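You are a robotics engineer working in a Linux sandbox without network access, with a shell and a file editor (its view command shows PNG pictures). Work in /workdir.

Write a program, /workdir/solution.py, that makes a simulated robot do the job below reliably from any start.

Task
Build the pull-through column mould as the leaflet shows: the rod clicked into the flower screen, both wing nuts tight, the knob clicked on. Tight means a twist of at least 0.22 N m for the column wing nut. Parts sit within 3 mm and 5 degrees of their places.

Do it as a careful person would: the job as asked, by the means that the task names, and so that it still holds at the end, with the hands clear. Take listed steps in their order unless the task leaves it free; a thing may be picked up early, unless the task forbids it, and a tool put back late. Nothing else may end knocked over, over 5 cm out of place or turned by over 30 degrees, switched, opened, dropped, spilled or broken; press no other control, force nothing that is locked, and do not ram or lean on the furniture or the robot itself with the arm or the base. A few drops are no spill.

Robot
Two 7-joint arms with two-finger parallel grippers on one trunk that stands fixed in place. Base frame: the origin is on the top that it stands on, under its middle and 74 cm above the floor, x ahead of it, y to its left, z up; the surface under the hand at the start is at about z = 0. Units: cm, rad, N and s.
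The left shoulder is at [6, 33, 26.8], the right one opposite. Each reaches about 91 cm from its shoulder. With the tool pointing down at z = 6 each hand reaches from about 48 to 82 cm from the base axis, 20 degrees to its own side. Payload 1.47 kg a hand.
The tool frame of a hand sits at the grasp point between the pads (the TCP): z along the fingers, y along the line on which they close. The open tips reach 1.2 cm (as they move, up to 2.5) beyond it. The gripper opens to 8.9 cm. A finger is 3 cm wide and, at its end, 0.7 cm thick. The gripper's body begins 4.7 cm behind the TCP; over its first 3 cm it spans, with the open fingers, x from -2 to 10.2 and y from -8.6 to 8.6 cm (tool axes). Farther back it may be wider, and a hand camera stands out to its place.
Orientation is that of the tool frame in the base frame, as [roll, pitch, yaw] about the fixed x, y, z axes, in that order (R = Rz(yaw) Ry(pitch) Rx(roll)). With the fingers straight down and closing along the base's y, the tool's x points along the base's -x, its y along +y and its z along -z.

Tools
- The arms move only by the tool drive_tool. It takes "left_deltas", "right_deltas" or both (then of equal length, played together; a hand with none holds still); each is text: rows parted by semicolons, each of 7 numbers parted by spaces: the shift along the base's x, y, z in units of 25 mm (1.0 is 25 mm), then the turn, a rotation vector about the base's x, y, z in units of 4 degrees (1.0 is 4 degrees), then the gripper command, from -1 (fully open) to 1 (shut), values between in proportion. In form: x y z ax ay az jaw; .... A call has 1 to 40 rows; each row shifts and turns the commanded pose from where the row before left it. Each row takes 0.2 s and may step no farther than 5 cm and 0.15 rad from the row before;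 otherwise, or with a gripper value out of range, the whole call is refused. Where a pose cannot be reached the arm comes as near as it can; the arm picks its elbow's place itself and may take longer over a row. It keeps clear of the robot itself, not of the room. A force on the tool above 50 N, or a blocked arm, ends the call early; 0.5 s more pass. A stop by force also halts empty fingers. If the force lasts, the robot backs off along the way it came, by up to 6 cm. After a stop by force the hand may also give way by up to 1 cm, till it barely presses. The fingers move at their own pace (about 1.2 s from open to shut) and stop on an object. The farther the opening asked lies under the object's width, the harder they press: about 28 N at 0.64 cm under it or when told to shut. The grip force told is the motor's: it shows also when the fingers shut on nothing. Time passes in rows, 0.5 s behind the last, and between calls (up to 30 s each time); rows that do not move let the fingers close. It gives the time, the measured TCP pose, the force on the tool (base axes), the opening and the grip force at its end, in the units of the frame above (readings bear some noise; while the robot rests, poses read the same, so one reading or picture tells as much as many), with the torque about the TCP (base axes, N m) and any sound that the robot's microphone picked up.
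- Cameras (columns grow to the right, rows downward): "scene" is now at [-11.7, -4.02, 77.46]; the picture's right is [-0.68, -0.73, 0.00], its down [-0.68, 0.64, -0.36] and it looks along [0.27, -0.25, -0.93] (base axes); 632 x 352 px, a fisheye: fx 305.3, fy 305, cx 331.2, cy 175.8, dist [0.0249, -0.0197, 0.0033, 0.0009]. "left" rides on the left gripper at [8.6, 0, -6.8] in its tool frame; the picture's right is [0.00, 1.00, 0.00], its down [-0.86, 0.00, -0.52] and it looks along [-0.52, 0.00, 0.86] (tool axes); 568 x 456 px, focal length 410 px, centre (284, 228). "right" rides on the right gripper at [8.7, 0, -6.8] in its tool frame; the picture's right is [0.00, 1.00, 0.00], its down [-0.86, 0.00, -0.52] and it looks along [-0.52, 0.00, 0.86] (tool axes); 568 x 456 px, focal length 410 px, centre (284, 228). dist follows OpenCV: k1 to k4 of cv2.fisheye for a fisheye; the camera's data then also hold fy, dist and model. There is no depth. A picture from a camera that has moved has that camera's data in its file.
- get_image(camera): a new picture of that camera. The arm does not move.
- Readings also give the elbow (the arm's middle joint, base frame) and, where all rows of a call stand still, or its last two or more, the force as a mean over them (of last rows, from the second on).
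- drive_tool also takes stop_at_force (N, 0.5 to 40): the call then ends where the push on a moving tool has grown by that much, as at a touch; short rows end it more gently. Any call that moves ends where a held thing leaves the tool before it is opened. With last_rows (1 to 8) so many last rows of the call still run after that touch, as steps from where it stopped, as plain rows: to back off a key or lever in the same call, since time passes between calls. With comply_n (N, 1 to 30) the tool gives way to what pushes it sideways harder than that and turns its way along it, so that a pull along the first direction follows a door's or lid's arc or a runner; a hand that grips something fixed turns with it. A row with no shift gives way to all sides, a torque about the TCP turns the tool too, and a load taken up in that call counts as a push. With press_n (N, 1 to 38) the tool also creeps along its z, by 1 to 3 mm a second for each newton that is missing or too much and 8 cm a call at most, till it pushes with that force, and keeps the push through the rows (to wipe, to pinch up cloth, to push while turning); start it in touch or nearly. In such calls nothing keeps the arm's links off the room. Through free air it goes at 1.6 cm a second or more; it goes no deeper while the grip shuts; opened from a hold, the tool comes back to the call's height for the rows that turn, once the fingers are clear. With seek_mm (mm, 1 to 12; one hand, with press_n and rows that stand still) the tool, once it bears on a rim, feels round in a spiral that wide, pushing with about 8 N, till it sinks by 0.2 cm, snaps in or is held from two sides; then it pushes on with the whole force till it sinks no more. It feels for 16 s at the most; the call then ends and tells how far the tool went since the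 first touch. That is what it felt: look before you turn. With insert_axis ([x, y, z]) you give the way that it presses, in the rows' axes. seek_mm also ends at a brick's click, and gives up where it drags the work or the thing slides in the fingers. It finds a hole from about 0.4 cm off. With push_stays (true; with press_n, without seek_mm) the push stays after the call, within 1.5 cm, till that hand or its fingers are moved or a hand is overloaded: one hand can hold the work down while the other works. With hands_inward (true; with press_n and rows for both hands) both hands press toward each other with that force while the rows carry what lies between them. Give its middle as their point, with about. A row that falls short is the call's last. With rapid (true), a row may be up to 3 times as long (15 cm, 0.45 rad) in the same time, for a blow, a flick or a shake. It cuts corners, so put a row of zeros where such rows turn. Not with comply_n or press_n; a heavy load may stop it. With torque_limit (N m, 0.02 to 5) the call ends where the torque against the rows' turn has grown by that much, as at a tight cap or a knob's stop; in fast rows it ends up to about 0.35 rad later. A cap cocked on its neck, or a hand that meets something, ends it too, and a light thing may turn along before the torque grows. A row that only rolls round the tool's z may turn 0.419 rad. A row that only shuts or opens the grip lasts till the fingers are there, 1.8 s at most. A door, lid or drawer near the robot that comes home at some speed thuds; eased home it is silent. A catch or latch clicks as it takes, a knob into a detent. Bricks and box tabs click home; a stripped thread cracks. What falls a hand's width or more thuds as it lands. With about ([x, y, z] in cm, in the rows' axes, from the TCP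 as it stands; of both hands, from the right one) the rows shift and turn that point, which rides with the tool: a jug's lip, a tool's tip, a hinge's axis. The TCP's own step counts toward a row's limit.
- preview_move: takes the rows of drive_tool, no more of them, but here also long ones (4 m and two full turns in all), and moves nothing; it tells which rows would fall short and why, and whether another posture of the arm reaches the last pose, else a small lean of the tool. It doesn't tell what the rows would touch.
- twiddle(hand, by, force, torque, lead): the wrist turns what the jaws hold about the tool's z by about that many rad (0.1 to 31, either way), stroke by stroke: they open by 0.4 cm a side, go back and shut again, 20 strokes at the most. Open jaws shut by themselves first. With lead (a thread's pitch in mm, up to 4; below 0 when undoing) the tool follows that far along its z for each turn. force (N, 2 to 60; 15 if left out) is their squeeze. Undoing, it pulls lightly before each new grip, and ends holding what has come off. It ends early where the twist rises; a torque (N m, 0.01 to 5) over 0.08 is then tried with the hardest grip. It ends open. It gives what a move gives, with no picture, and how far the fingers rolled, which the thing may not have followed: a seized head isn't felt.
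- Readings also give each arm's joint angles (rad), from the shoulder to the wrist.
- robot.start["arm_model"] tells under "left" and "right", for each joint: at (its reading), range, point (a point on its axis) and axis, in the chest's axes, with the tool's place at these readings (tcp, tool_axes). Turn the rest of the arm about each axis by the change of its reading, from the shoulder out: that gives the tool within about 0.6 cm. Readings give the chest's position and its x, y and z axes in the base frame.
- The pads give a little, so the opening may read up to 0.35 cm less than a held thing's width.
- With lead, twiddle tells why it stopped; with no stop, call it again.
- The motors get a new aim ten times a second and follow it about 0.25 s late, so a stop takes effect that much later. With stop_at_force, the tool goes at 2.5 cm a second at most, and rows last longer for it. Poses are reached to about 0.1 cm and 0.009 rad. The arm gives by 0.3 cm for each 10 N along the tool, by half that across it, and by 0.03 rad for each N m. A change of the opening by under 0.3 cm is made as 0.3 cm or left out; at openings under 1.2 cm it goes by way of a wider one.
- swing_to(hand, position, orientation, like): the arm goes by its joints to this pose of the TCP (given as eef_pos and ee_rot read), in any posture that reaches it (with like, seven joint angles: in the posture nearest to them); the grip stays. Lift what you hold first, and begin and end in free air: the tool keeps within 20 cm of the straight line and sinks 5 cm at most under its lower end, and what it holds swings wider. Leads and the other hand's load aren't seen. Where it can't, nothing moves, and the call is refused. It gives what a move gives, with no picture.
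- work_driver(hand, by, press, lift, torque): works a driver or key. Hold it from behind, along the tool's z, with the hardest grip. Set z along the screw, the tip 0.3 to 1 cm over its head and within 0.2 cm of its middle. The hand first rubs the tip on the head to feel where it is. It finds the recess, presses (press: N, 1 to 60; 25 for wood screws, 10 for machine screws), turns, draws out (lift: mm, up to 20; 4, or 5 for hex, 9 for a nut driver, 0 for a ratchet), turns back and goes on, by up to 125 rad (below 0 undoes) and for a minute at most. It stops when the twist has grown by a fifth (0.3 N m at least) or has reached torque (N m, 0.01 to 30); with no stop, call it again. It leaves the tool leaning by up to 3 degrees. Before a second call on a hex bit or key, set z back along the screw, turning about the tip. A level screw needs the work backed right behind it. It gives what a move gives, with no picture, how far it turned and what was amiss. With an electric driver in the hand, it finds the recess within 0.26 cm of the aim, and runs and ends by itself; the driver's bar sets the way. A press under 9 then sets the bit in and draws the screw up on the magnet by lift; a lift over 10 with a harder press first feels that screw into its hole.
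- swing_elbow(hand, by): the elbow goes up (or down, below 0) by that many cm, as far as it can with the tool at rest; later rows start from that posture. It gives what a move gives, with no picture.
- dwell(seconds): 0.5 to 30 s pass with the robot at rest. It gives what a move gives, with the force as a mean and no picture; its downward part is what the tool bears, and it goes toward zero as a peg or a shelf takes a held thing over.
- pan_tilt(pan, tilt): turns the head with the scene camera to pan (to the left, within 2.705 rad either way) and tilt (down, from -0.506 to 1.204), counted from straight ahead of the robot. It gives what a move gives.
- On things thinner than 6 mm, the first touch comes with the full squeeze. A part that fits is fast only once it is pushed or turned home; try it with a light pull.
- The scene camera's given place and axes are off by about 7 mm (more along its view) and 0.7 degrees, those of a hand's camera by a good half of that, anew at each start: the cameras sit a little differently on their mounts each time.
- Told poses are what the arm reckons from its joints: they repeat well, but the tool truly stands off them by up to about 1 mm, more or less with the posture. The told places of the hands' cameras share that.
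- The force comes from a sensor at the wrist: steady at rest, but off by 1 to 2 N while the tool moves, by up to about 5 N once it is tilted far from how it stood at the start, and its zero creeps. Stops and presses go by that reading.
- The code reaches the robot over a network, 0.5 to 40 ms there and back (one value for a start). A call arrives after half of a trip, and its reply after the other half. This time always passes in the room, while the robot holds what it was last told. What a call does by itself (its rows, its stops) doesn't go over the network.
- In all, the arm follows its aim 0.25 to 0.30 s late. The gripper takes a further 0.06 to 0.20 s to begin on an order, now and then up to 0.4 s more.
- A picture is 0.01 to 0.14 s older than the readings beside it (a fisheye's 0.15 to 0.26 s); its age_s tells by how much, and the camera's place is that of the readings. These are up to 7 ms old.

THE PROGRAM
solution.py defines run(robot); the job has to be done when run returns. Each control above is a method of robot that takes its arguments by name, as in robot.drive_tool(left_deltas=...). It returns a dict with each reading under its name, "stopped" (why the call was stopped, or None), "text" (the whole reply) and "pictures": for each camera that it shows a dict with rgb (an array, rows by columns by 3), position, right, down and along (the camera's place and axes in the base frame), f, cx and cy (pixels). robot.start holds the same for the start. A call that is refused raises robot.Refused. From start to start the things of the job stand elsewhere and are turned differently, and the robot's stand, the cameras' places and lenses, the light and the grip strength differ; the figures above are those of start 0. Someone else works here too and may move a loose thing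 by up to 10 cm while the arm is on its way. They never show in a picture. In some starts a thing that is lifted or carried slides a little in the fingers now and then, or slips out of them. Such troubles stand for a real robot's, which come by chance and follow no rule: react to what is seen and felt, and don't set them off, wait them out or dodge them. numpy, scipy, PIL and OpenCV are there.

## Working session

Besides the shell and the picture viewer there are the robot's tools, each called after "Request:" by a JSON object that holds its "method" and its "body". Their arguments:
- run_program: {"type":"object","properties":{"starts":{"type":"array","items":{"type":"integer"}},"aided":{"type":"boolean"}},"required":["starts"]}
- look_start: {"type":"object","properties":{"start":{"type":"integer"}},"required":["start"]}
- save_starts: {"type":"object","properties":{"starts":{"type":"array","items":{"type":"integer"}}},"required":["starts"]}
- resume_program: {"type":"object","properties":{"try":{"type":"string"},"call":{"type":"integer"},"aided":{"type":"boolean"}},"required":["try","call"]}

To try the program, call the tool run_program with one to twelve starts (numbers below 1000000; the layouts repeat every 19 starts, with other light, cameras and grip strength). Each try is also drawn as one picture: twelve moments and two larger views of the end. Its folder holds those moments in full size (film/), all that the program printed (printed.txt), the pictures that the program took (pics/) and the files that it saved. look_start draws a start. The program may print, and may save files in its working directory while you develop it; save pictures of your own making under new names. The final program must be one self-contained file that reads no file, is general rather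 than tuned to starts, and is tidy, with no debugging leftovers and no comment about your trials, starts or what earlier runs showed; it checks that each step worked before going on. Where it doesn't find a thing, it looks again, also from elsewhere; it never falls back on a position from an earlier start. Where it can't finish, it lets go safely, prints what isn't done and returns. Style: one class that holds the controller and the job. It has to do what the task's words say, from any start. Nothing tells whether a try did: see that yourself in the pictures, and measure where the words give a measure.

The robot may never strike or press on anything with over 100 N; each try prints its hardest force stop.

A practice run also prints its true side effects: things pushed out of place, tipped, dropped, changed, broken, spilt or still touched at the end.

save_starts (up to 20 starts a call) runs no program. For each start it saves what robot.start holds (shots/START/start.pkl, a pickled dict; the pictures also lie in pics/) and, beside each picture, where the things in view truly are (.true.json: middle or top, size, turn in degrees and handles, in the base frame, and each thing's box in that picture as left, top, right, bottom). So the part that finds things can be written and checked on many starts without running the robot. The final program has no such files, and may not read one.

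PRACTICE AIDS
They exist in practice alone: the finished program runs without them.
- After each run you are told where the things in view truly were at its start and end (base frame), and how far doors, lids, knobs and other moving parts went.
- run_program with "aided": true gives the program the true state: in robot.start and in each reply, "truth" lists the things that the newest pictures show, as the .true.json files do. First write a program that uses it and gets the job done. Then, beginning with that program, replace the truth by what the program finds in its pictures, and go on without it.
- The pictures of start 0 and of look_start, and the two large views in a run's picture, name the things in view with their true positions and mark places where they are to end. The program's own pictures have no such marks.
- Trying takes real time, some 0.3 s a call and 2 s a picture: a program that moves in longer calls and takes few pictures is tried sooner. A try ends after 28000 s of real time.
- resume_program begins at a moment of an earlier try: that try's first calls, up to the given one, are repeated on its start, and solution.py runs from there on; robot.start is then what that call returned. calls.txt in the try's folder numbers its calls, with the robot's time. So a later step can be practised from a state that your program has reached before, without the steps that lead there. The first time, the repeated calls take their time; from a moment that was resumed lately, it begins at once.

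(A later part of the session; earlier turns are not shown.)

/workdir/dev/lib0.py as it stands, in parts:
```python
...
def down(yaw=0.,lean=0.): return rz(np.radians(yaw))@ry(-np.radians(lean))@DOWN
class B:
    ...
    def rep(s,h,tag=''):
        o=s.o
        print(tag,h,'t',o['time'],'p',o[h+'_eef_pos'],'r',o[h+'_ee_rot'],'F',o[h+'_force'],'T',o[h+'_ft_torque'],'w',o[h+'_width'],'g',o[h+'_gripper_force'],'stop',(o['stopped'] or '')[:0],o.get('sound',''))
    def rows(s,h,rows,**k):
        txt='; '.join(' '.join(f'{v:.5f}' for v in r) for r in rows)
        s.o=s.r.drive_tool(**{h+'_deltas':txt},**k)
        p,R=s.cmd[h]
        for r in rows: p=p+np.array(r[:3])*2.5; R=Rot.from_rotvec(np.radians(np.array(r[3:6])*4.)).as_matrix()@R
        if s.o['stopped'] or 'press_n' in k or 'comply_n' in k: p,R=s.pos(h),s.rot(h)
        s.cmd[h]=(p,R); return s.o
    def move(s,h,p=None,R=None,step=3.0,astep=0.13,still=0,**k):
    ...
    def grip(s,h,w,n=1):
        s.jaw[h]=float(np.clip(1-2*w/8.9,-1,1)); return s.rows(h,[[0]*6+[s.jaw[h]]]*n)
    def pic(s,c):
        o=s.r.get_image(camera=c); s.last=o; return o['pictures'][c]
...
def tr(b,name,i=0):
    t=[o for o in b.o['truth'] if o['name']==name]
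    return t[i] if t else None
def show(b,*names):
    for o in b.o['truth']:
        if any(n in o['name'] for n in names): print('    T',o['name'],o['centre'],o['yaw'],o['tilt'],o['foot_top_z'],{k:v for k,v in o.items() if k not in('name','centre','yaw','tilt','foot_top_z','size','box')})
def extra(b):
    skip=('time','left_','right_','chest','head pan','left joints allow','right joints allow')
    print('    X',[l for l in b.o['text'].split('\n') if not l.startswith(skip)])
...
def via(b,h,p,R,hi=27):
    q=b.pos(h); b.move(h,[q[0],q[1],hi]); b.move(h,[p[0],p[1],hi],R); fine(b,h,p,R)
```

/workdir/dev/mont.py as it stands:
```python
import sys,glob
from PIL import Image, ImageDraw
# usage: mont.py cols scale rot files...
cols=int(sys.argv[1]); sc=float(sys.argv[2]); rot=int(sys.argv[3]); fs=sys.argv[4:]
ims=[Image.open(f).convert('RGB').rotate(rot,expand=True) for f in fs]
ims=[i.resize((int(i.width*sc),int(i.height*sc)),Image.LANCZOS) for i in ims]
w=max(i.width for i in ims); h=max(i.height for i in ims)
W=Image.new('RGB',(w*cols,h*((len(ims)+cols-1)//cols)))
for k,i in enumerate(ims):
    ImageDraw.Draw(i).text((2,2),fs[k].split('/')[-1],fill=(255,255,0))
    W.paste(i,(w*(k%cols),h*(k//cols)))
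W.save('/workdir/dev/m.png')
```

Request:
{"method": "resume_program", "body": {"try": "006_start0", "call": 69, "aided": true}}

```text
start 0: the program ran to its end; ended at 133 s after 43 calls; force stops 0; side effects: cm bar is still touched; picture: runs/007_start0/film.png
truly, at the start (base frame, cm): column mould base middle [38.9, -21.6, 8.5], turned -66.0 degrees; silicone end plug middle [14.7, -19.4, 1.0], turned 129.0 degrees; flower screen middle [24.1, -10.0, 1.1], turned 160.0 degrees; mould tube middle [38.2, 9.7, 6.0], turned -138.0 degrees; guide bar middle [39.7, -39.1, 0.6], turned -5.0 degrees; pull rod middle [38.5, -3.7, 9.0], turned -62.0 degrees; pull knob middle [50.2, -24.6, 1.4], turned -151.0 degrees; column wing nut middle [19.4, -32.5, 1.0], turned -132.0 degrees; rod rest middle [38.5, -3.7, 1.8], turned -62.0 degrees; letter i block middle [29.8, 16.5, 1.2], turned -90.0 degrees; column mould leaflet middle [63.2, -25.2, 13.3], turned -90.0 degrees; letter k block middle [23.3, 16.5, 1.2], turned 90.0 degrees; letter e block middle [29.8, 22.0, 1.2], turned -90.0 degrees; letter o block middle [23.3, 22.0, 1.2], turned -90.0 degrees
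truly, at the end (base frame, cm): column mould base middle [38.9, -21.6, 8.5], turned -66.0 degrees; silicone end plug middle [38.9, -21.6, 2.4], turned 74.0 degrees; flower screen middle [38.9, -21.6, 4.2], turned 155.0 degrees; mould tube middle [38.9, -21.6, 7.8], turned -138.0 degrees; guide bar middle [38.8, -21.8, 22.1], turned -66.0 degrees; pull rod middle [38.9, -21.6, 12.3], turned -68.0 degrees; pull knob middle [50.2, -24.6, 1.4], turned -151.0 degrees; column wing nut middle [28.5, -40.4, 1.0], turned -168.0 degrees; column wing nut middle [19.4, -32.5, 1.0], turned -132.0 degrees; column mould leaflet middle [63.2, -25.2, 13.3], turned -90.0 degrees; rod rest middle [38.5, -3.7, 1.8], turned -62.0 degrees; letter e block middle [29.8, 22.0, 1.2], turned -90.0 degrees; letter i block middle [29.8, 16.5, 1.2], turned -90.0 degrees; letter o block middle [23.3, 22.0, 1.2], turned -90.0 degrees; letter k block middle [23.3, 16.5, 1.2], turned 90.0 degrees; stamp holder middle [26.8, 33.5, 1.8], turned -90.0 degrees
 
    T flower screen [39.0, -21.6, 4.2] 160.0 0 [3.1, 5.3] {}
    T pull rod [39.0, -21.7, 12.4] -62.0 0 [3.9, 20.9] {}
    T rod rest [38.5, -3.7, 1.8] -62.0 0 [0.0, 3.5] {}
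press left t 80.5 p [38.94, -21.77, 19.84] r [3.14, -0.002, -1.939] F [-0.9, 1.3, 7.7] T [0.05, 0.14, 0.01] w 0.8 g 27.9 stop  
    X []
    T pull rod [39.0, -21.7, 12.4] -62.0 0 [3.9, 20.9] {}
press left t 82.6 p [38.94, -21.85, 19.74] r [-3.14, -0.007, -1.939] F [-1.0, 1.2, 14.1] T [0.18, 0.33, 0.01] w 0.8 g 27.6 stop  
    X ['heard: snap']
    T pull rod [39.0, -21.8, 12.3] -63.0 1 [3.8, 20.8] {}
press left t 84.8 p [38.95, -22.01, 19.21] r [-3.138, -0.012, -1.937] F [-1.8, 1.7, 21.6] T [0.2, 0.42, 0.03] w 0.8 g 27.5 stop  
    X []
    T pull rod [39.0, -21.9, 12.3] -63.0 1 [3.8, 20.8] {}
    T silicone end plug [39.0, -21.7, 2.4] 75.0 0 [1.4, 3.5] {}
    T flower screen [39.0, -21.7, 4.2] 159.0 0 [3.1, 5.3] {}
    T pull rod [39.0, -21.7, 12.3] -63.0 0 [3.8, 20.8] {}
tube left t 97.9 p [38.52, 10.19, 9.11] r [3.134, -0.599, -2.726] F [0.4, 0.1, 0.1] T [-0.03, 0.04, 0.03] w 5.75 g 26.8 stop  
    T mould tube [38.0, 10.0, 9.7] -138.0 1 [3.7, 15.7] {}
tube left t 104.7 p [39.18, -21.08, 31.64] r [3.138, -0.595, -2.726] F [0.5, -0.2, -1.0] T [0.04, 0.05, -0.02] w 5.75 g 26.6 stop  
    T mould tube [38.7, -21.3, 28.6] -138.0 1 [22.5, 34.6] {}
tube left t 106.7 p [39.29, -21.19, 13.34] r [3.14, -0.595, -2.726] F [0.3, 0.0, -0.5] T [0.01, 0.0, 0.01] w 5.75 g 27.0 stop  
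    T mould tube [38.8, -21.4, 10.3] -138.0 1 [4.2, 16.3] {}
tube left t 110.4 p [39.28, -21.31, 10.91] r [3.14, -0.595, -2.728] F [1.1, -1.2, 1.2] T [-0.1, -0.04, 0.04] w 5.75 g 27.4 stop  
    X ["stopped in row 16 (left hand): the force on the tool changed by as much as was asked; the commanded pose now lies on the row's line, as far along as the tool got"]
    T flower screen [38.9, -21.5, 4.2] 155.0 0 [3.1, 5.3] {}
    T mould tube [38.8, -21.5, 7.8] -138.0 1 [1.8, 13.9] {}
    T flower screen [38.9, -21.6, 4.2] 155.0 0 [3.1, 5.3] {}
    T mould tube [38.9, -21.6, 7.8] -138.0 0 [1.8, 13.8] {}
    T pull rod [38.9, -21.6, 12.3] -68.0 0 [3.8, 20.8] {}
bar right t 126.9 p [39.63, -39.07, 2.7] r [-3.141, 0.003, -0.087] F [-0.3, 0.1, 0.1] T [-0.01, -0.05, 0.0] w 2.2 g 27.9 stop  
    T guide bar [39.7, -39.1, 5.0] -5.0 0 [4.4, 5.6] {}
    T column mould base [38.9, -21.6, 8.5] -66.0 0 [0.0, 17.0] {}
    T guide bar [38.8, -21.8, 22.1] -66.0 0 [21.5, 22.7] {}
    T pull rod [38.9, -21.6, 12.3] -68.0 0 [3.8, 20.8] {}
```

```bash
cd /workdir && python3 dev/mont.py 4 0.8 180 $(ls runs/007_start0/pics/*.png | tail -11 | sed -n '2p;3p;4p;5p;6p;7p;10p;11p')
cat > dev/e1.py <<'E'
def run(robot):
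    b=B(robot); h='right'; b.jaw[h]=1.; b.jaw['left']=-0.6; C=np.array([38.93,-21.55]); R=down(114.3)
    b.move(h,[*C,24],R)
    b.move(h,[*C,16],step=.3,stop_at_force=6); b.rep(h,'touch'); show(b,'pull rod','bar')
    b.grip(h,4); b.move(h,[*C,27],R); b.pic(h); show(b,'bar')
    P=np.array([28.5,-40.4]); R=down(-168); via(b,h,[*P,6],R); b.pic(h); b.move(h,[*P,2.85]); b.grip(h,0); b.rep(h,'nut'); b.move(h,[*P,6]); b.pic(h); show(b,'nut')
    S=C+6*np.array([np.cos(np.radians(-65.7)),np.sin(np.radians(-65.7))])
    R=down(114); via(b,h,[*S,21],R); b.pic(h); show(b,'nut')
    b.move(h,[*S,18],step=.2,stop_at_force=4); b.rep(h,'touch'); b.pic(h); show(b,'nut')
    b.o=robot.twiddle(hand=h,by=12,force=15,lead=1.0,torque=0.3); b.rep(h,'tw'); extra(b); b.pic(h); show(b,'nut','base')
E
cat dev/lib0.py dev/e1.py > solution.py
```

```text
(no output)
```

View /workdir/dev/m.png

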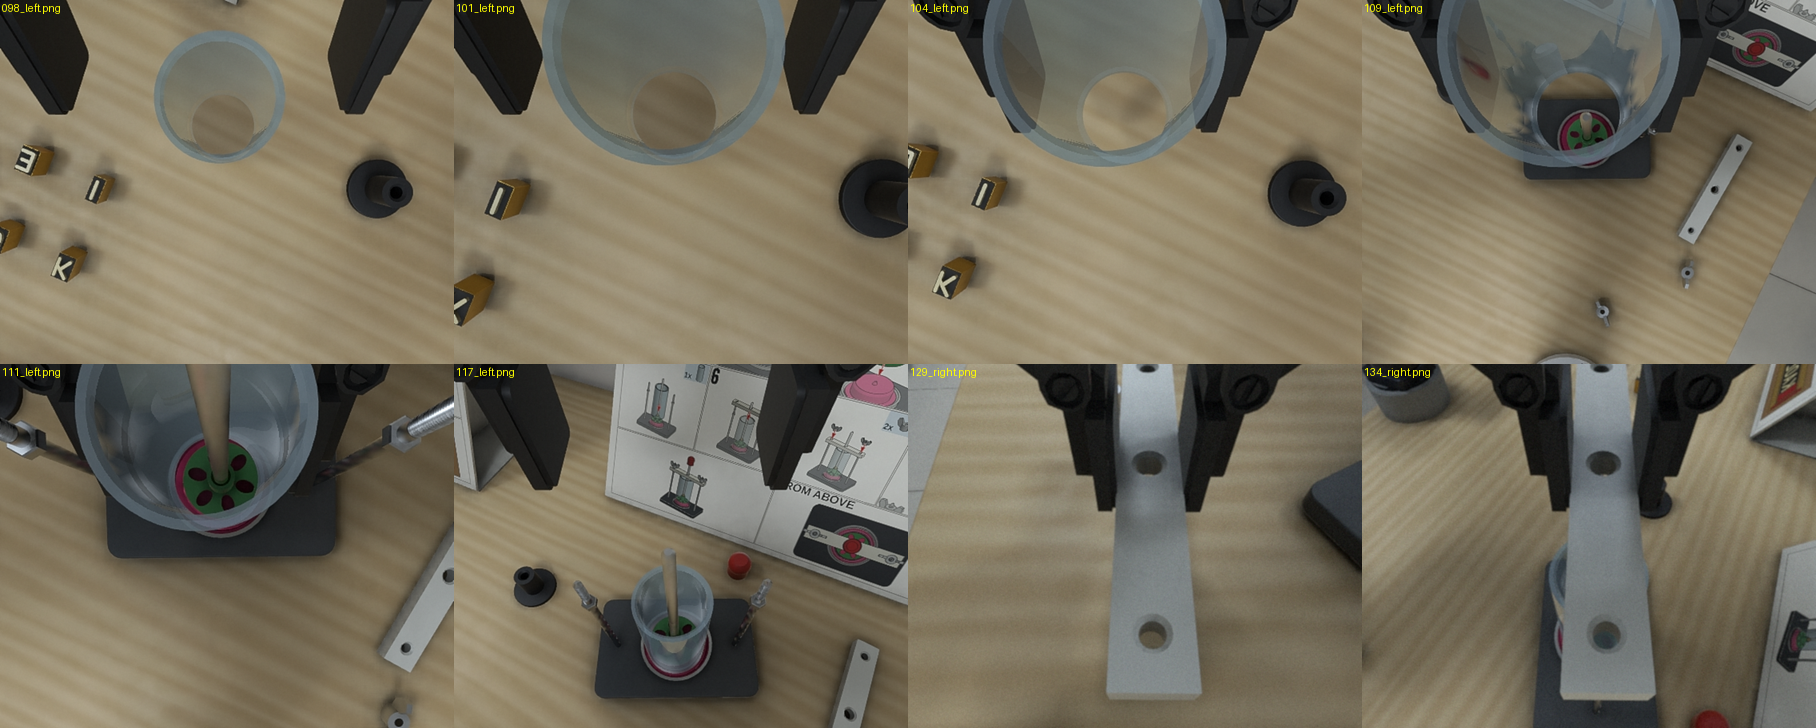

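```bash
cd /workdir && tail -2 runs/007_start0/calls.txt
```

```text
111 133.0 s drive_tool
112 133.0 s get_image
```

Request:
{"method": "resume_program", "body": {"try": "007_start0", "call": 112, "aided": true}}

```text
start 0: the program ran to its end; ended at 210 s after 21 calls; force stops 0; side effects: none; picture: runs/008_start0/film.png
truly, at the start (base frame, cm): column mould base middle [38.9, -21.6, 8.5], turned -66.0 degrees; silicone end plug middle [14.7, -19.4, 1.0], turned 129.0 degrees; flower screen middle [24.1, -10.0, 1.1], turned 160.0 degrees; mould tube middle [38.2, 9.7, 6.0], turned -138.0 degrees; guide bar middle [39.7, -39.1, 0.6], turned -5.0 degrees; pull rod middle [38.5, -3.7, 9.0], turned -62.0 degrees; pull knob middle [50.2, -24.6, 1.4], turned -151.0 degrees; column wing nut middle [19.4, -32.5, 1.0], turned -132.0 degrees; rod rest middle [38.5, -3.7, 1.8], turned -62.0 degrees; letter i block middle [29.8, 16.5, 1.2], turned -90.0 degrees; column mould leaflet middle [63.2, -25.2, 13.3], turned -90.0 degrees; letter k block middle [23.3, 16.5, 1.2], turned 90.0 degrees; letter e block middle [29.8, 22.0, 1.2], turned -90.0 degrees; letter o block middle [23.3, 22.0, 1.2], turned -90.0 degrees
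truly, at the end (base frame, cm): column mould base middle [38.8, -21.8, 8.5], turned -67.0 degrees; silicone end plug middle [38.8, -21.7, 2.4], turned 73.0 degrees; flower screen middle [38.8, -21.7, 4.2], turned 154.0 degrees; mould tube middle [38.8, -21.7, 7.8], turned -140.0 degrees; guide bar middle [38.9, -21.7, 14.4], turned -67.0 degrees; pull rod middle [38.8, -21.7, 12.3], turned -69.0 degrees; pull knob middle [50.2, -24.6, 1.4], turned -151.0 degrees; column wing nut middle [41.2, -27.3, 16.6], turned 127.0 degrees; column wing nut middle [19.4, -32.5, 1.0], turned -132.0 degrees; column mould leaflet middle [63.2, -25.2, 13.3], turned -90.0 degrees; rod rest middle [38.5, -3.7, 1.8], turned -62.0 degrees; letter e block middle [29.8, 22.0, 1.2], turned -90.0 degrees; letter i block middle [29.8, 16.5, 1.2], turned -90.0 degrees; letter o block middle [23.3, 22.0, 1.2], turned -90.0 degrees; letter k block middle [23.3, 16.5, 1.2], turned 90.0 degrees; stamp holder middle [26.8, 33.5, 1.8], turned -90.0 degrees
touch right t 139.8 p [38.93, -21.53, 16.5] r [3.142, 0.001, -1.149] F [-0.7, 0.0, 0.6] T [0.07, -0.04, 0.02] w 2.2 g 27.8 stop  
    T guide bar [39.0, -21.6, 14.4] -66.0 0 [13.8, 15.0] {}
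    T pull rod [38.9, -21.6, 12.3] -68.0 0 [3.8, 20.8] {}
    T guide bar [39.0, -21.6, 14.4] -66.0 0 [13.8, 15.0] {}
nut right t 150.0 p [28.46, -40.38, 2.82] r [3.138, -0.004, 0.206] F [-0.1, 0.1, -0.1] T [0.01, -0.02, 0.01] w 1.6 g 27.3 stop  
    T column wing nut [28.5, -40.4, 4.2] -168.0 0 [3.2, 5.2] {}
    T column wing nut [19.4, -32.5, 1.0] -132.0 0 [0.0, 2.0] {}
    T column wing nut [41.4, -27.0, 19.1] 115.0 0 [18.1, 20.1] {}
    T column wing nut [19.4, -32.5, 1.0] -132.0 0 [0.0, 2.0] {}
touch right t 160.1 p [41.41, -27.09, 18.43] r [-3.141, -0.007, -1.152] F [0.4, -1.0, -0.2] T [-0.02, -0.12, -0.01] w 1.6 g 28.0 stop  
    T column wing nut [41.4, -27.1, 16.6] 115.0 0 [15.6, 17.6] {}
    T column wing nut [19.4, -32.5, 1.0] -132.0 0 [0.0, 2.0] {}
tw right t 209.6 p [41.27, -27.26, 18.19] r [3.136, -0.005, -0.592] F [-0.6, 0.2, -0.3] T [-0.03, -0.09, 0.0] w 2.48 g 0.0 stop  
    X ['fingers rolled: 12.008', 'strokes: 6']
    T column mould base [38.8, -21.8, 8.5] -67.0 0 [0.0, 17.0] {}
    T column wing nut [41.2, -27.3, 16.6] 127.0 0 [15.6, 17.6] {}
    T column wing nut [19.4, -32.5, 1.0] -132.0 0 [0.0, 2.0] {}
```

```bash
cd /workdir && tail -4 runs/008_start0/calls.txt
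cat > dev/e1.py <<'E'
def run(robot):
    b=B(robot); h='right'; b.jaw[h]=1.; b.jaw['left']=-0.6
    def st(tag):
        o=b.o; n=[t for t in o['truth'] if 'nut' in t['name'] and t['centre'][2]>5][0]; B_=tr(b,'column mould base')
        print(tag,o[h+'_eef_pos'],round(np.degrees(o[h+'_ee_rot'][2])),'F',o[h+'_force'],'Tz',o[h+'_ft_torque'][2],'w',o[h+'_width'],'nut',n['centre'],n['yaw'],n['tilt'],'base',B_ and (B_['centre'][:2],B_['yaw']),(o['stopped'] or '')[:90],o.get('heard',''))
    b.pic('scene'); print(b.o[h+'_joint angles'])
    def turn(deg,dz,n,**k): b.rows(h,[[0,0,dz/n/2.5,0,0,deg/n/4,b.jaw[h]]]*n,**k)
    for i in range(16):
        turn(-180,-0.05,12,torque_limit=0.1); st(i)
        if b.o['stopped']: break
        b.grip(h,4.6); turn(180,0,8); b.grip(h,0)
    b.pic(h)
    for i in range(10):
        turn(-3,0,2); b.rows(h,[[0]*6+[1]]*3); st('slow')
        if abs(b.o[h+'_ft_torque'][2])>0.4: break
E
cat dev/lib0.py dev/e1.py > solution.py
```

```text
130 160.1 s drive_tool
131 160.1 s get_image
132 209.6 s twiddle
133 209.6 s get_image
```

Request:
{"method": "resume_program", "body": {"try": "008_start0", "call": 131, "aided": true}}

```text
start 0: the program ran to its end; ended at 307 s after 71 calls; force stops 0; side effects: cm nut0 is still touched; picture: runs/009_start0/film.png
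truly, at the start (base frame, cm): column mould base middle [38.9, -21.6, 8.5], turned -66.0 degrees; silicone end plug middle [14.7, -19.4, 1.0], turned 129.0 degrees; flower screen middle [24.1, -10.0, 1.1], turned 160.0 degrees; mould tube middle [38.2, 9.7, 6.0], turned -138.0 degrees; guide bar middle [39.7, -39.1, 0.6], turned -5.0 degrees; pull rod middle [38.5, -3.7, 9.0], turned -62.0 degrees; pull knob middle [50.2, -24.6, 1.4], turned -151.0 degrees; column wing nut middle [19.4, -32.5, 1.0], turned -132.0 degrees; rod rest middle [38.5, -3.7, 1.8], turned -62.0 degrees; letter i block middle [29.8, 16.5, 1.2], turned -90.0 degrees; column mould leaflet middle [63.2, -25.2, 13.3], turned -90.0 degrees; letter k block middle [23.3, 16.5, 1.2], turned 90.0 degrees; letter e block middle [29.8, 22.0, 1.2], turned -90.0 degrees; letter o block middle [23.3, 22.0, 1.2], turned -90.0 degrees
truly, at the end (base frame, cm): column mould base middle [38.9, -22.3, 8.5], turned -69.0 degrees; silicone end plug middle [38.8, -22.2, 2.4], turned 70.0 degrees; flower screen middle [38.8, -22.2, 4.2], turned 151.0 degrees; mould tube middle [38.8, -22.2, 7.8], turned -142.0 degrees; guide bar middle [38.9, -22.3, 14.4], turned -69.0 degrees; pull rod middle [38.8, -22.2, 12.3], turned -72.0 degrees; pull knob middle [50.2, -24.6, 1.4], turned -151.0 degrees; column wing nut middle [41.0, -27.9, 16.0], turned 82.0 degrees; column mould leaflet middle [63.2, -25.2, 13.3], turned -90.0 degrees; rod rest middle [38.5, -3.7, 1.8], turned -62.0 degrees; letter e block middle [29.8, 22.0, 1.2], turned -90.0 degrees; letter i block middle [29.8, 16.5, 1.2], turned -90.0 degrees; letter o block middle [23.3, 22.0, 1.2], turned -90.0 degrees; letter k block middle [23.3, 16.5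, 1.2], turned 90.0 degrees; stamp holder middle [26.8, 33.5, 1.8], turned -90.0 degrees; soap stamp leaflet middle [56.7, 33.5, 13.3], turned -90.0 degrees
9, -27.45, 18.69] 130 F [3.7, -8.4, 2.2] Tz 0.03 w 1.55 nut [41.2, -27.3, 16.6] -34.0 1 base ([38.9, -21.9], -67.0)  
5 [41.39, -27.46, 18.74] 130 F [2.8, -10.1, 3.9] Tz 0.05 w 1.55 nut [41.2, -27.2, 16.6] 146.0 1 base ([38.9, -21.9], -67.0)  
6 [41.37, -27.44, 18.79] 130 F [3.2, -10.0, 4.2] Tz 0.04 w 1.55 nut [41.2, -27.2, 16.6] -34.0 2 base ([38.9, -21.9], -67.0)  
7 [41.38, -27.49, 18.81] 130 F [2.5, -11.2, 5.4] Tz 0.04 w 1.55 nut [41.2, -27.2, 16.6] 146.0 2 base ([38.9, -21.9], -67.0)  
8 [41.39, -27.57, 18.83] 130 F [1.9, -12.4, 6.7] Tz 0.04 w 1.55 nut [41.1, -27.3, 16.5] -33.0 2 base ([38.9, -21.9], -67.0)  
9 [41.39, -27.52, 18.84] 130 F [4.5, -12.8, 7.9] Tz 0.05 w 1.55 nut [41.1, -27.3, 16.5] 147.0 2 base ([38.9, -21.9], -67.0)  
10 [41.39, -27.52, 18.84] 130 F [1.7, -11.7, 5.8] Tz 0.06 w 1.55 nut [41.1, -27.2, 16.5] -33.0 2 base ([38.9, -21.9], -67.0)  
11 [41.36, -27.59, 18.9] 130 F [3.3, -12.5, 7.2] Tz 0.05 w 1.55 nut [41.1, -27.2, 16.5] 146.0 2 base ([38.9, -21.9], -68.0)  
12 [41.25, -27.26, 18.44] -88 F [-3.1, 0.6, -0.2] Tz -0.1 w 1.55 nut [41.3, -27.8, 16.0] 105.0 0 base ([39.0, -22.3], -68.0) stopped in row 4 (right hand): the torque grew by the amount asked; the commanded pose is  
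slow [41.28, -27.23, 18.44] -91 F [0.0, 0.1, -0.1] Tz 0.06 w 1.55 nut [41.3, -27.8, 16.0] 105.0 0 base ([39.0, -22.3], -68.0)  
slow [41.3, -27.22, 18.44] -94 F [0.7, 0.0, -0.1] Tz 0.07 w 1.55 nut [41.3, -27.8, 16.0] 103.0 0 base ([39.0, -22.3], -68.0)  
slow [41.36, -27.22, 18.43] -97 F [0.7, -0.1, -0.2] Tz 0.08 w 1.55 nut [41.3, -27.8, 16.0] 101.0 0 base ([39.0, -22.3], -68.0)  
slow [41.39, -27.22, 18.43] -100 F [0.9, 2.5, -0.1] Tz 0.1 w 1.55 nut [41.3, -27.8, 16.0] 98.0 0 base ([39.0, -22.3], -68.0)  
slow [41.32, -27.29, 18.44] -103 F [-0.8, -0.2, 0.0] Tz 0.08 w 1.55 nut [41.2, -27.9, 16.0] 96.0 0 base ([39.0, -22.3], -68.0)  
slow [41.35, -27.31, 18.44] -106 F [2.2, -1.6, 0.0] Tz 0.23 w 1.55 nut [41.2, -27.9, 16.0] 93.0 0 base ([39.0, -22.3], -68.0)  
slow [41.33, -27.33, 18.44] -109 F [-0.9, -0.9, -0.3] Tz 0.17 w 1.6 nut [41.1, -27.9, 16.0] 90.0 0 base ([38.9, -22.3], -69.0)  
slow [41.37, -27.34, 18.44] -112 F [1.1, -4.0, -0.1] Tz 0.21 w 1.6 nut [41.1, -27.9, 16.0] 87.0 0 base ([38.9, -22.3], -69.0)  
slow [41.33, -27.34, 18.44] -115 F [0.5, -3.4, -0.4] Tz 0.27 w 1.6 nut [41.1, -27.9, 16.0] 84.0 0 base ([38.9, -22.3], -69.0)  
slow [41.29, -27.36, 18.44] -118 F [-1.5, -3.3, -0.2] Tz 0.25 w 1.6 nut [41.0, -27.9, 16.0] 82.0 0 base ([38.9, -22.3], -69.0)
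```

```bash
cd /workdir && head -6 runs/009_start0/printed.txt; python3 dev/mont.py 3 1 180 $(ls runs/008_start0/pics/*right.png | tail -4 | head -3)
```

```text
[-0.23, -0.347, 0.382, 2.496, 0.147, 0.972, 1.199]
0 [41.41, -27.23, 18.39] 130 F [1.7, -1.9, -1.4] Tz -0.03 w 1.6 nut [41.4, -27.2, 16.6] -44.0 0 base ([38.9, -21.8], -66.0)  
1 [41.37, -27.39, 18.53] 130 F [1.8, -6.8, 0.2] Tz 0.04 w 1.55 nut [41.3, -27.3, 16.6] 143.0 0 base ([38.9, -21.8], -67.0)  
2 [41.34, -27.4, 18.57] 130 F [2.4, -7.5, 1.0] Tz 0.02 w 1.55 nut [41.3, -27.3, 16.6] -35.0 1 base ([38.9, -21.8], -67.0)  
3 [41.36, -27.37, 18.63] 130 F [3.8, -6.3, 0.4] Tz 0.01 w 1.55 nut [41.2, -27.2, 16.6] 146.0 1 base ([38.9, -21.8], -67.0)  
4 [41.39, -27.45, 18.69] 130 F [3.7, -8.4, 2.2] Tz 0.03 w 1.55 nut [41.2, -27.3, 16.6] -34.0 1 base ([38.9, -21.9], -67.0)  
```

View /workdir/dev/m.png

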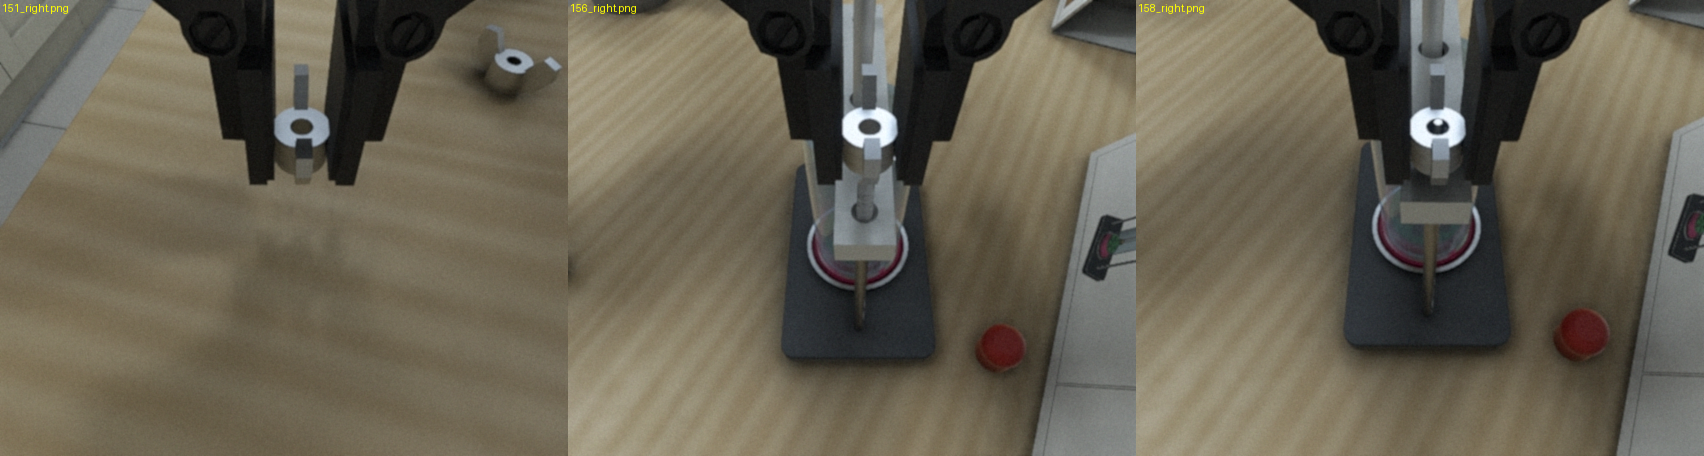

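```bash
cd /workdir && cat > dev/e1.py <<'E'
def run(robot):
    b=B(robot); h='right'; b.jaw[h]=1.; b.jaw['left']=-0.6
    def st(tag):
        o=b.o; n=[t for t in o['truth'] if 'nut' in t['name'] and t['centre'][2]>5][0]; B_=tr(b,'column mould base')
        print(tag,o[h+'_eef_pos'],round(np.degrees(o[h+'_ee_rot'][2])),'F',o[h+'_force'],'Tz',o[h+'_ft_torque'][2],'w',o[h+'_width'],'nut',n['centre'],n['yaw'],'base',B_ and (B_['centre'][:2],B_['yaw']),(o['stopped'] or '')[:18],o.get('heard',''))
    b.pic('scene')
    def turn(deg,dz,n,**k): b.rows(h,[[0,0,dz/n/2.5,0,0,deg/n/4,b.jaw[h]]]*n,**k)
    turn(-21,0,2); b.grip(h,4.6); turn(180,0,8); b.grip(h,0)
    for i in range(16):
        turn(-180,-0.05,12,torque_limit=0.12)
        if i%3==0 or i>10: st(i); print(b.o[h+'_joint angles'])
        if b.o['stopped']: break
        b.grip(h,4.6); turn(180,0,8); b.grip(h,0)
    print(b.o['stopped'])
    b.rows(h,[[0,0,-0.06,0,0,0,1]]*3)
    for i in range(14):
        turn(-6,0,2); b.rows(h,[[0]*6+[1]]*5); st('slow')
        if abs(b.o[h+'_ft_torque'][2])>0.7: break
    extra(b)
E
cat dev/lib0.py dev/e1.py > solution.py
```

```text
(no output)
```

Request:
{"method": "resume_program", "body": {"try": "008_start0", "call": 131, "aided": true}}

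```text
start 0: the program ran to its end; ended at 270 s after 63 calls; force stops 0; side effects: cm nut0 is still touched; picture: runs/010_start0/film.png
truly, at the start (base frame, cm): column mould base middle [38.9, -21.6, 8.5], turned -66.0 degrees; silicone end plug middle [14.7, -19.4, 1.0], turned 129.0 degrees; flower screen middle [24.1, -10.0, 1.1], turned 160.0 degrees; mould tube middle [38.2, 9.7, 6.0], turned -138.0 degrees; guide bar middle [39.7, -39.1, 0.6], turned -5.0 degrees; pull rod middle [38.5, -3.7, 9.0], turned -62.0 degrees; pull knob middle [50.2, -24.6, 1.4], turned -151.0 degrees; column wing nut middle [19.4, -32.5, 1.0], turned -132.0 degrees; rod rest middle [38.5, -3.7, 1.8], turned -62.0 degrees; letter i block middle [29.8, 16.5, 1.2], turned -90.0 degrees; column mould leaflet middle [63.2, -25.2, 13.3], turned -90.0 degrees; letter k block middle [23.3, 16.5, 1.2], turned 90.0 degrees; letter e block middle [29.8, 22.0, 1.2], turned -90.0 degrees; letter o block middle [23.3, 22.0, 1.2], turned -90.0 degrees
truly, at the end (base frame, cm): column mould base middle [39.1, -22.0, 8.7], turned -67.0 degrees; silicone end plug middle [39.1, -22.1, 2.6], turned 72.0 degrees; flower screen middle [39.1, -22.0, 4.4], turned 153.0 degrees; mould tube middle [39.1, -21.9, 8.0], turned -140.0 degrees; guide bar middle [39.0, -21.8, 14.6], turned -67.0 degrees; pull rod middle [39.0, -21.8, 12.5], turned -69.0 degrees; pull knob middle [50.2, -24.6, 1.4], turned -151.0 degrees; column wing nut middle [41.4, -27.3, 16.7], turned 36.0 degrees; column wing nut middle [19.4, -32.5, 1.0], turned -132.0 degrees; column mould leaflet middle [63.2, -25.2, 13.3], turned -90.0 degrees; rod rest middle [38.5, -3.7, 1.8], turned -62.0 degrees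; letter e block middle [29.8, 22.0, 1.2], turned -90.0 degrees; letter i block middle [29.8, 16.5, 1.2], turned -90.0 degrees; letter o block middle [23.3, 22.0, 1.2], turned -90.0 degrees; letter k block middle [23.3, 16.5, 1.2], turned 90.0 degrees; stamp holder middle [26.8, 33.5, 1.8], turned -90.0 degrees
0 [41.32, -27.29, 18.42] -87 F [0.5, -6.7, -0.2] Tz 0.03 w 1.6 nut [41.3, -27.2, 16.6] -85.0 base ([38.9, -21.7], -66.0)  
[-0.284, -0.356, 0.428, 2.498, 0.168, 0.977, 1.548]
3 [41.4, -27.4, 18.57] -87 F [0.7, -9.5, 2.1] Tz 0.03 w 1.55 nut [41.4, -27.2, 16.6] 107.0 base ([39.0, -21.8], -66.0)  
[-0.22, -0.346, 0.361, 2.494, 0.136, 0.977, 1.571]
6 [41.45, -27.12, 18.46] -87 F [2.3, -1.4, -2.0] Tz 0.04 w 1.55 nut [41.5, -27.9, 16.3] 76.0 base ([39.2, -22.3], -67.0)  
[-0.169, -0.339, 0.321, 2.496, 0.122, 0.97, 1.585]
stopped in row 5 (right hand): the torque grew by the amount asked; the commanded pose is now the measured one
slow [41.69, -27.72, 18.41] 28 F [0.7, -7.9, 3.5] Tz 0.1 w 3.79 nut [40.9, -28.2, 16.3] 115.0 base ([38.9, -22.5], -70.0)  
slow [41.76, -27.77, 18.39] 22 F [1.8, -8.5, 3.3] Tz 0.11 w 3.79 nut [40.9, -28.2, 16.3] 109.0 base ([38.9, -22.5], -70.0)  
slow [41.74, -27.79, 18.46] 16 F [1.8, -11.1, 4.5] Tz 0.14 w 3.79 nut [40.9, -28.1, 16.4] 103.0 base ([38.9, -22.5], -70.0)  
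slow [41.78, -27.88, 18.45] 9 F [2.0, -11.2, 4.6] Tz 0.14 w 3.79 nut [40.9, -28.1, 16.4] 97.0 base ([38.9, -22.5], -70.0)  
slow [41.8, -27.88, 18.5] 3 F [0.5, -12.8, 5.7] Tz 0.16 w 3.79 nut [40.9, -28.0, 16.4] 90.0 base ([38.9, -22.4], -70.0)  
slow [41.77, -27.87, 18.57] -3 F [2.1, -12.2, 5.5] Tz 0.15 w 3.79 nut [40.9, -27.9, 16.5] 84.0 base ([38.9, -22.4], -70.0)  
slow [41.79, -27.88, 18.61] -8 F [1.7, -13.3, 7.1] Tz 0.14 w 3.79 nut [40.9, -27.8, 16.5] 79.0 base ([38.9, -22.3], -70.0)  
slow [41.8, -27.97, 18.62] -15 F [1.7, -12.8, 6.8] Tz 0.15 w 3.79 nut [40.9, -27.8, 16.5] 72.0 base ([38.9, -22.3], -70.0)  
slow [41.8, -27.97, 18.66] -20 F [1.1, -14.1, 8.4] Tz 0.15 w 3.79 nut [40.9, -27.7, 16.6] 67.0 base ([38.9, -22.3], -69.0)  
slow [41.88, -27.96, 18.66] -26 F [1.5, -13.9, 8.0] Tz 0.13 w 3.79 nut [41.0, -27.6, 16.6] 60.0 base ([38.9, -22.2], -69.0)  
slow [41.87, -27.95, 18.69] -32 F [1.7, -13.4, 7.8] Tz 0.13 w 3.79 nut [41.1, -27.5, 16.6] 54.0 base ([39.0, -22.1], -68.0)  
slow [41.91, -27.95, 18.7] -39 F [2.0, -13.5, 7.7] Tz 0.11 w 3.79 nut [41.2, -27.4, 16.7] 48.0 base ([39.0, -22.1], -68.0)  
slow [41.86, -27.94, 18.7] -45 F [1.4, -13.7, 8.3] Tz 0.11 w 3.79 nut [41.2, -27.4, 16.7] 42.0 base ([39.0, -22.1], -68.0)  
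slow [41.92, -27.91, 18.66] -51 F [1.8, -13.1, 7.9] Tz 0.09 w 3.79 nut [41.4, -27.3, 16.7] 36.0 base ([39.1, -22.0], -67.0)  
    X []
```

```bash
cd /workdir && cat > dev/e1.py <<'E'
def run(robot):
    b=B(robot); h='right'; b.jaw[h]=1.; b.jaw['left']=-0.6
    def st(tag):
        o=b.o; n=[t for t in o['truth'] if 'nut' in t['name'] and t['centre'][2]>5][0]; B_=tr(b,'column mould base')
        print(tag,o[h+'_eef_pos'],round(np.degrees(o[h+'_ee_rot'][2])),'F',o[h+'_force'],'Tz',o[h+'_ft_torque'][2],'w',o[h+'_width'],o[h+'_gripper_force'],'nut',n['centre'],n['yaw'],'base',B_ and (B_['centre'][:2],B_['yaw']),(o['stopped'] or '')[:18],o.get('heard',''))
    b.pic('scene')
    def turn(deg,dz,n,**k): b.rows(h,[[0,0,dz/n/2.5,0,0,deg/n/4,b.jaw[h]]]*n,**k)
    turn(-21,0,2); st('a'); b.grip(h,4.8); turn(180,0,8); st('b'); b.grip(h,2.2); st('c')
    for i in range(16):
        turn(-180,-0.05,12,torque_limit=0.12)
        if i%3==0 or i>10: st(i)
        if b.o['stopped']: break
        b.grip(h,4.8); turn(180,0,8); b.grip(h,2.2)
    print(b.o['stopped'])
    for i in range(14):
        turn(-6,0,2); b.rows(h,[[0]*6+[b.jaw[h]]]*5); st('slow')
        if abs(b.o[h+'_ft_torque'][2])>0.7: break
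    extra(b); b.pic(h)
E
cat dev/lib0.py dev/e1.py > solution.py
```

```text
(no output)
```

Request:
{"method": "resume_program", "body": {"try": "008_start0", "call": 131, "aided": true}}

```text
start 0: the program ran to its end; ended at 296 s after 83 calls; force stops 0; side effects: cm nut0 is still touched; picture: runs/011_start0/film.png
truly, at the start (base frame, cm): column mould base middle [38.9, -21.6, 8.5], turned -66.0 degrees; silicone end plug middle [14.7, -19.4, 1.0], turned 129.0 degrees; flower screen middle [24.1, -10.0, 1.1], turned 160.0 degrees; mould tube middle [38.2, 9.7, 6.0], turned -138.0 degrees; guide bar middle [39.7, -39.1, 0.6], turned -5.0 degrees; pull rod middle [38.5, -3.7, 9.0], turned -62.0 degrees; pull knob middle [50.2, -24.6, 1.4], turned -151.0 degrees; column wing nut middle [19.4, -32.5, 1.0], turned -132.0 degrees; rod rest middle [38.5, -3.7, 1.8], turned -62.0 degrees; letter i block middle [29.8, 16.5, 1.2], turned -90.0 degrees; column mould leaflet middle [63.2, -25.2, 13.3], turned -90.0 degrees; letter k block middle [23.3, 16.5, 1.2], turned 90.0 degrees; letter e block middle [29.8, 22.0, 1.2], turned -90.0 degrees; letter o block middle [23.3, 22.0, 1.2], turned -90.0 degrees
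truly, at the end (base frame, cm): column mould base middle [38.3, -22.1, 8.6], turned -74.0 degrees; silicone end plug middle [38.3, -22.2, 2.5], turned 66.0 degrees; flower screen middle [38.3, -22.1, 4.3], turned 147.0 degrees; mould tube middle [38.3, -22.0, 7.9], turned -146.0 degrees; guide bar middle [38.3, -22.0, 14.5], turned -74.0 degrees; pull rod middle [38.2, -22.0, 12.4], turned -76.0 degrees; pull knob middle [50.2, -24.6, 1.4], turned -151.0 degrees; column wing nut middle [39.9, -27.8, 16.2], turned 78.0 degrees; column mould leaflet middle [63.2, -25.2, 13.3], turned -90.0 degrees; rod rest middle [38.5, -3.7, 1.8], turned -62.0 degrees; letter e block middle [29.8, 22.0, 1.2], turned -90.0 degrees; letter i block middle [29.8, 16.5, 1.2], turned -90.0 degrees; letter o block middle [23.3, 22.0, 1.2], turned -90.0 degrees; letter k block middle [23.3, 16.5, 1.2], turned 90.0 degrees; stamp holder middle [26.8, 33.5, 1.8], turned -90.0 degrees; soap stamp leaflet middle [56.7, 33.5, 13.3], turned -90.0 degrees
41.4, -27.1, 16.4] 125.0 base ([38.9, -21.6], -66.0)  
6 [41.37, -26.98, 18.42] -87 F [-0.4, 0.2, -0.5] Tz 0.02 w 2.24 0.6 nut [41.4, -27.1, 16.3] -55.0 base ([38.9, -21.6], -66.0)  
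9 [41.39, -26.92, 18.48] -87 F [-1.0, 0.5, 0.6] Tz 0.03 w 2.24 0.7 nut [41.4, -27.1, 16.1] 125.0 base ([38.9, -21.6], -66.0)  
11 [41.37, -26.94, 18.46] -87 F [-0.3, 0.9, -0.1] Tz 0.04 w 2.24 0.8 nut [41.4, -27.1, 16.0] 125.0 base ([38.9, -21.6], -66.0)  
12 [41.4, -26.92, 18.45] 77 F [-0.3, 0.0, -0.2] Tz -0.01 w 2.11 0.0 nut [41.4, -27.1, 16.0] 101.0 base ([38.9, -21.6], -66.0) stopped in row 3 ( 
stopped in row 3 (right hand): the torque grew by the amount asked; the commanded pose is now the measured one
slow [41.4, -26.92, 18.45] 72 F [-0.5, 0.2, -0.4] Tz -0.01 w 2.11 0.1 nut [41.4, -27.1, 16.0] 101.0 base ([38.9, -21.6], -66.0)  
slow [41.46, -26.84, 18.4] 65 F [1.2, 0.9, -0.4] Tz 0.12 w 2.37 4.6 nut [41.4, -27.1, 16.0] 101.0 base ([38.9, -21.6], -66.0)  
slow [41.46, -26.84, 18.42] 60 F [1.2, 2.4, -0.5] Tz 0.16 w 2.44 6.2 nut [41.4, -27.2, 16.0] 97.0 base ([38.9, -21.7], -66.0)  
slow [41.44, -26.85, 18.44] 54 F [2.8, 1.8, -0.1] Tz 0.22 w 2.48 8.0 nut [41.3, -27.2, 16.0] 93.0 base ([38.9, -21.7], -66.0)  
slow [41.45, -26.84, 18.5] 48 F [2.6, 1.9, -0.4] Tz 0.26 w 2.48 9.3 nut [41.2, -27.3, 16.0] 89.0 base ([38.9, -21.8], -67.0)  
slow [41.51, -26.81, 18.51] 42 F [2.2, 3.1, -0.3] Tz 0.3 w 2.56 10.9 nut [41.2, -27.3, 16.0] 86.0 base ([38.9, -21.8], -67.0)  
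slow [41.52, -26.77, 18.53] 36 F [2.5, 4.0, 0.6] Tz 0.23 w 2.52 9.9 nut [41.0, -27.5, 16.0] 84.0 base ([38.8, -21.9], -69.0)  
slow [41.52, -26.75, 18.56] 30 F [3.1, 3.1, -0.1] Tz 0.22 w 2.48 9.5 nut [40.8, -27.6, 16.1] 83.0 base ([38.7, -22.0], -69.0)  
slow [41.49, -26.96, 18.48] 24 F [2.9, 0.0, -0.1] Tz 0.18 w 2.48 10.0 nut [40.5, -27.8, 16.0] 81.0 base ([38.6, -22.2], -71.0)  
slow [41.54, -27.06, 18.47] 18 F [2.4, -3.3, -0.2] Tz 0.22 w 2.56 12.0 nut [40.4, -27.9, 16.0] 80.0 base ([38.6, -22.2], -72.0)  
slow [41.49, -27.16, 18.49] 11 F [2.8, -6.9, 0.1] Tz 0.18 w 2.6 12.8 nut [40.2, -28.0, 16.0] 79.0 base ([38.5, -22.2], -73.0)  
slow [41.55, -27.21, 18.53] 6 F [2.4, -7.9, 1.0] Tz 0.2 w 2.65 15.6 nut [40.1, -27.9, 16.1] 79.0 base ([38.4, -22.2], -73.0)  
slow [41.53, -27.3, 18.57] -1 F [2.0, -8.6, 1.7] Tz 0.21 w 2.67 16.7 nut [40.0, -27.9, 16.1] 78.0 base ([38.3, -22.2], -74.0)  
slow [41.61, -27.38, 18.67] -7 F [3.0, -9.9, 3.5] Tz 0.21 w 2.65 15.7 nut [39.9, -27.8, 16.2] 78.0 base ([38.3, -22.1], -74.0)  
    X []
```

```bash
cd /workdir && cat > dev/e1.py <<'E'
def run(robot):
    b=B(robot); h='right'; b.jaw[h]=1-2*2.2/8.9; b.jaw['left']=-0.6
    def st(tag):
        o=b.o; n=[t for t in o['truth'] if 'nut' in t['name'] and t['centre'][2]>5][0]; B_=tr(b,'column mould base')
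        print(tag,o[h+'_eef_pos'],round(np.degrees(o[h+'_ee_rot'][2])),'F',o[h+'_force'],'Tz',o[h+'_ft_torque'][2],'w',o[h+'_width'],'nut',n['centre'][2],n['yaw'],'base',B_ and (B_['centre'][:2],B_['yaw']),(o['stopped'] or '')[:18],o.get('heard',''))
    def turn(deg,dz,n,**k): b.rows(h,[[0,0,dz/n/2.5,0,0,deg/n/4,b.jaw[h]]]*n,**k)
    st('now'); turn(24,-0.6,3); b.grip(h,0); b.o=robot.dwell(seconds=1); st('grip'); extra(b)
    b.rows(h,[[0]*6+[1]]*8,press_n=18); st('press')
    for i in range(14):
        b.rows(h,[[0,0,0,0,0,-0.75,1]]*2+[[0]*6+[1]]*4,press_n=18); st('slow')
        if abs(b.o[h+'_ft_torque'][2])>0.9: break
    extra(b); b.grip(h,4.8); st('open'); b.move(h,[41,-27,24],down(270)); 
    def p(t): print(t,b.o[h+'_eef_pos'],b.cmd[h][0].round(2))
    p('free')
    for i in range(3): turn(-180,-0.1,12); turn(180,0,8)
    p('plain')
    for i in range(3): turn(-180,-0.1,24); turn(180,0,8)
    p('slowrows')
    for i in range(3): turn(-180,-0.1,24,torque_limit=0.3); turn(180,0,8)
    p('tl')
    for i in range(3): turn(-180,-0.1,24); b.grip(h,4.8); turn(180,0,8); b.grip(h,2.2)
    p('grip')
E
cat dev/lib0.py dev/e1.py > solution.py; sed -n 183,187p runs/011_start0/calls.txt
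```

```text
183 257.1 s drive_tool
184 258.2 s drive_tool
185 259.2 s drive_tool
186 260.2 s drive_tool
187 261.7 s drive_tool
```

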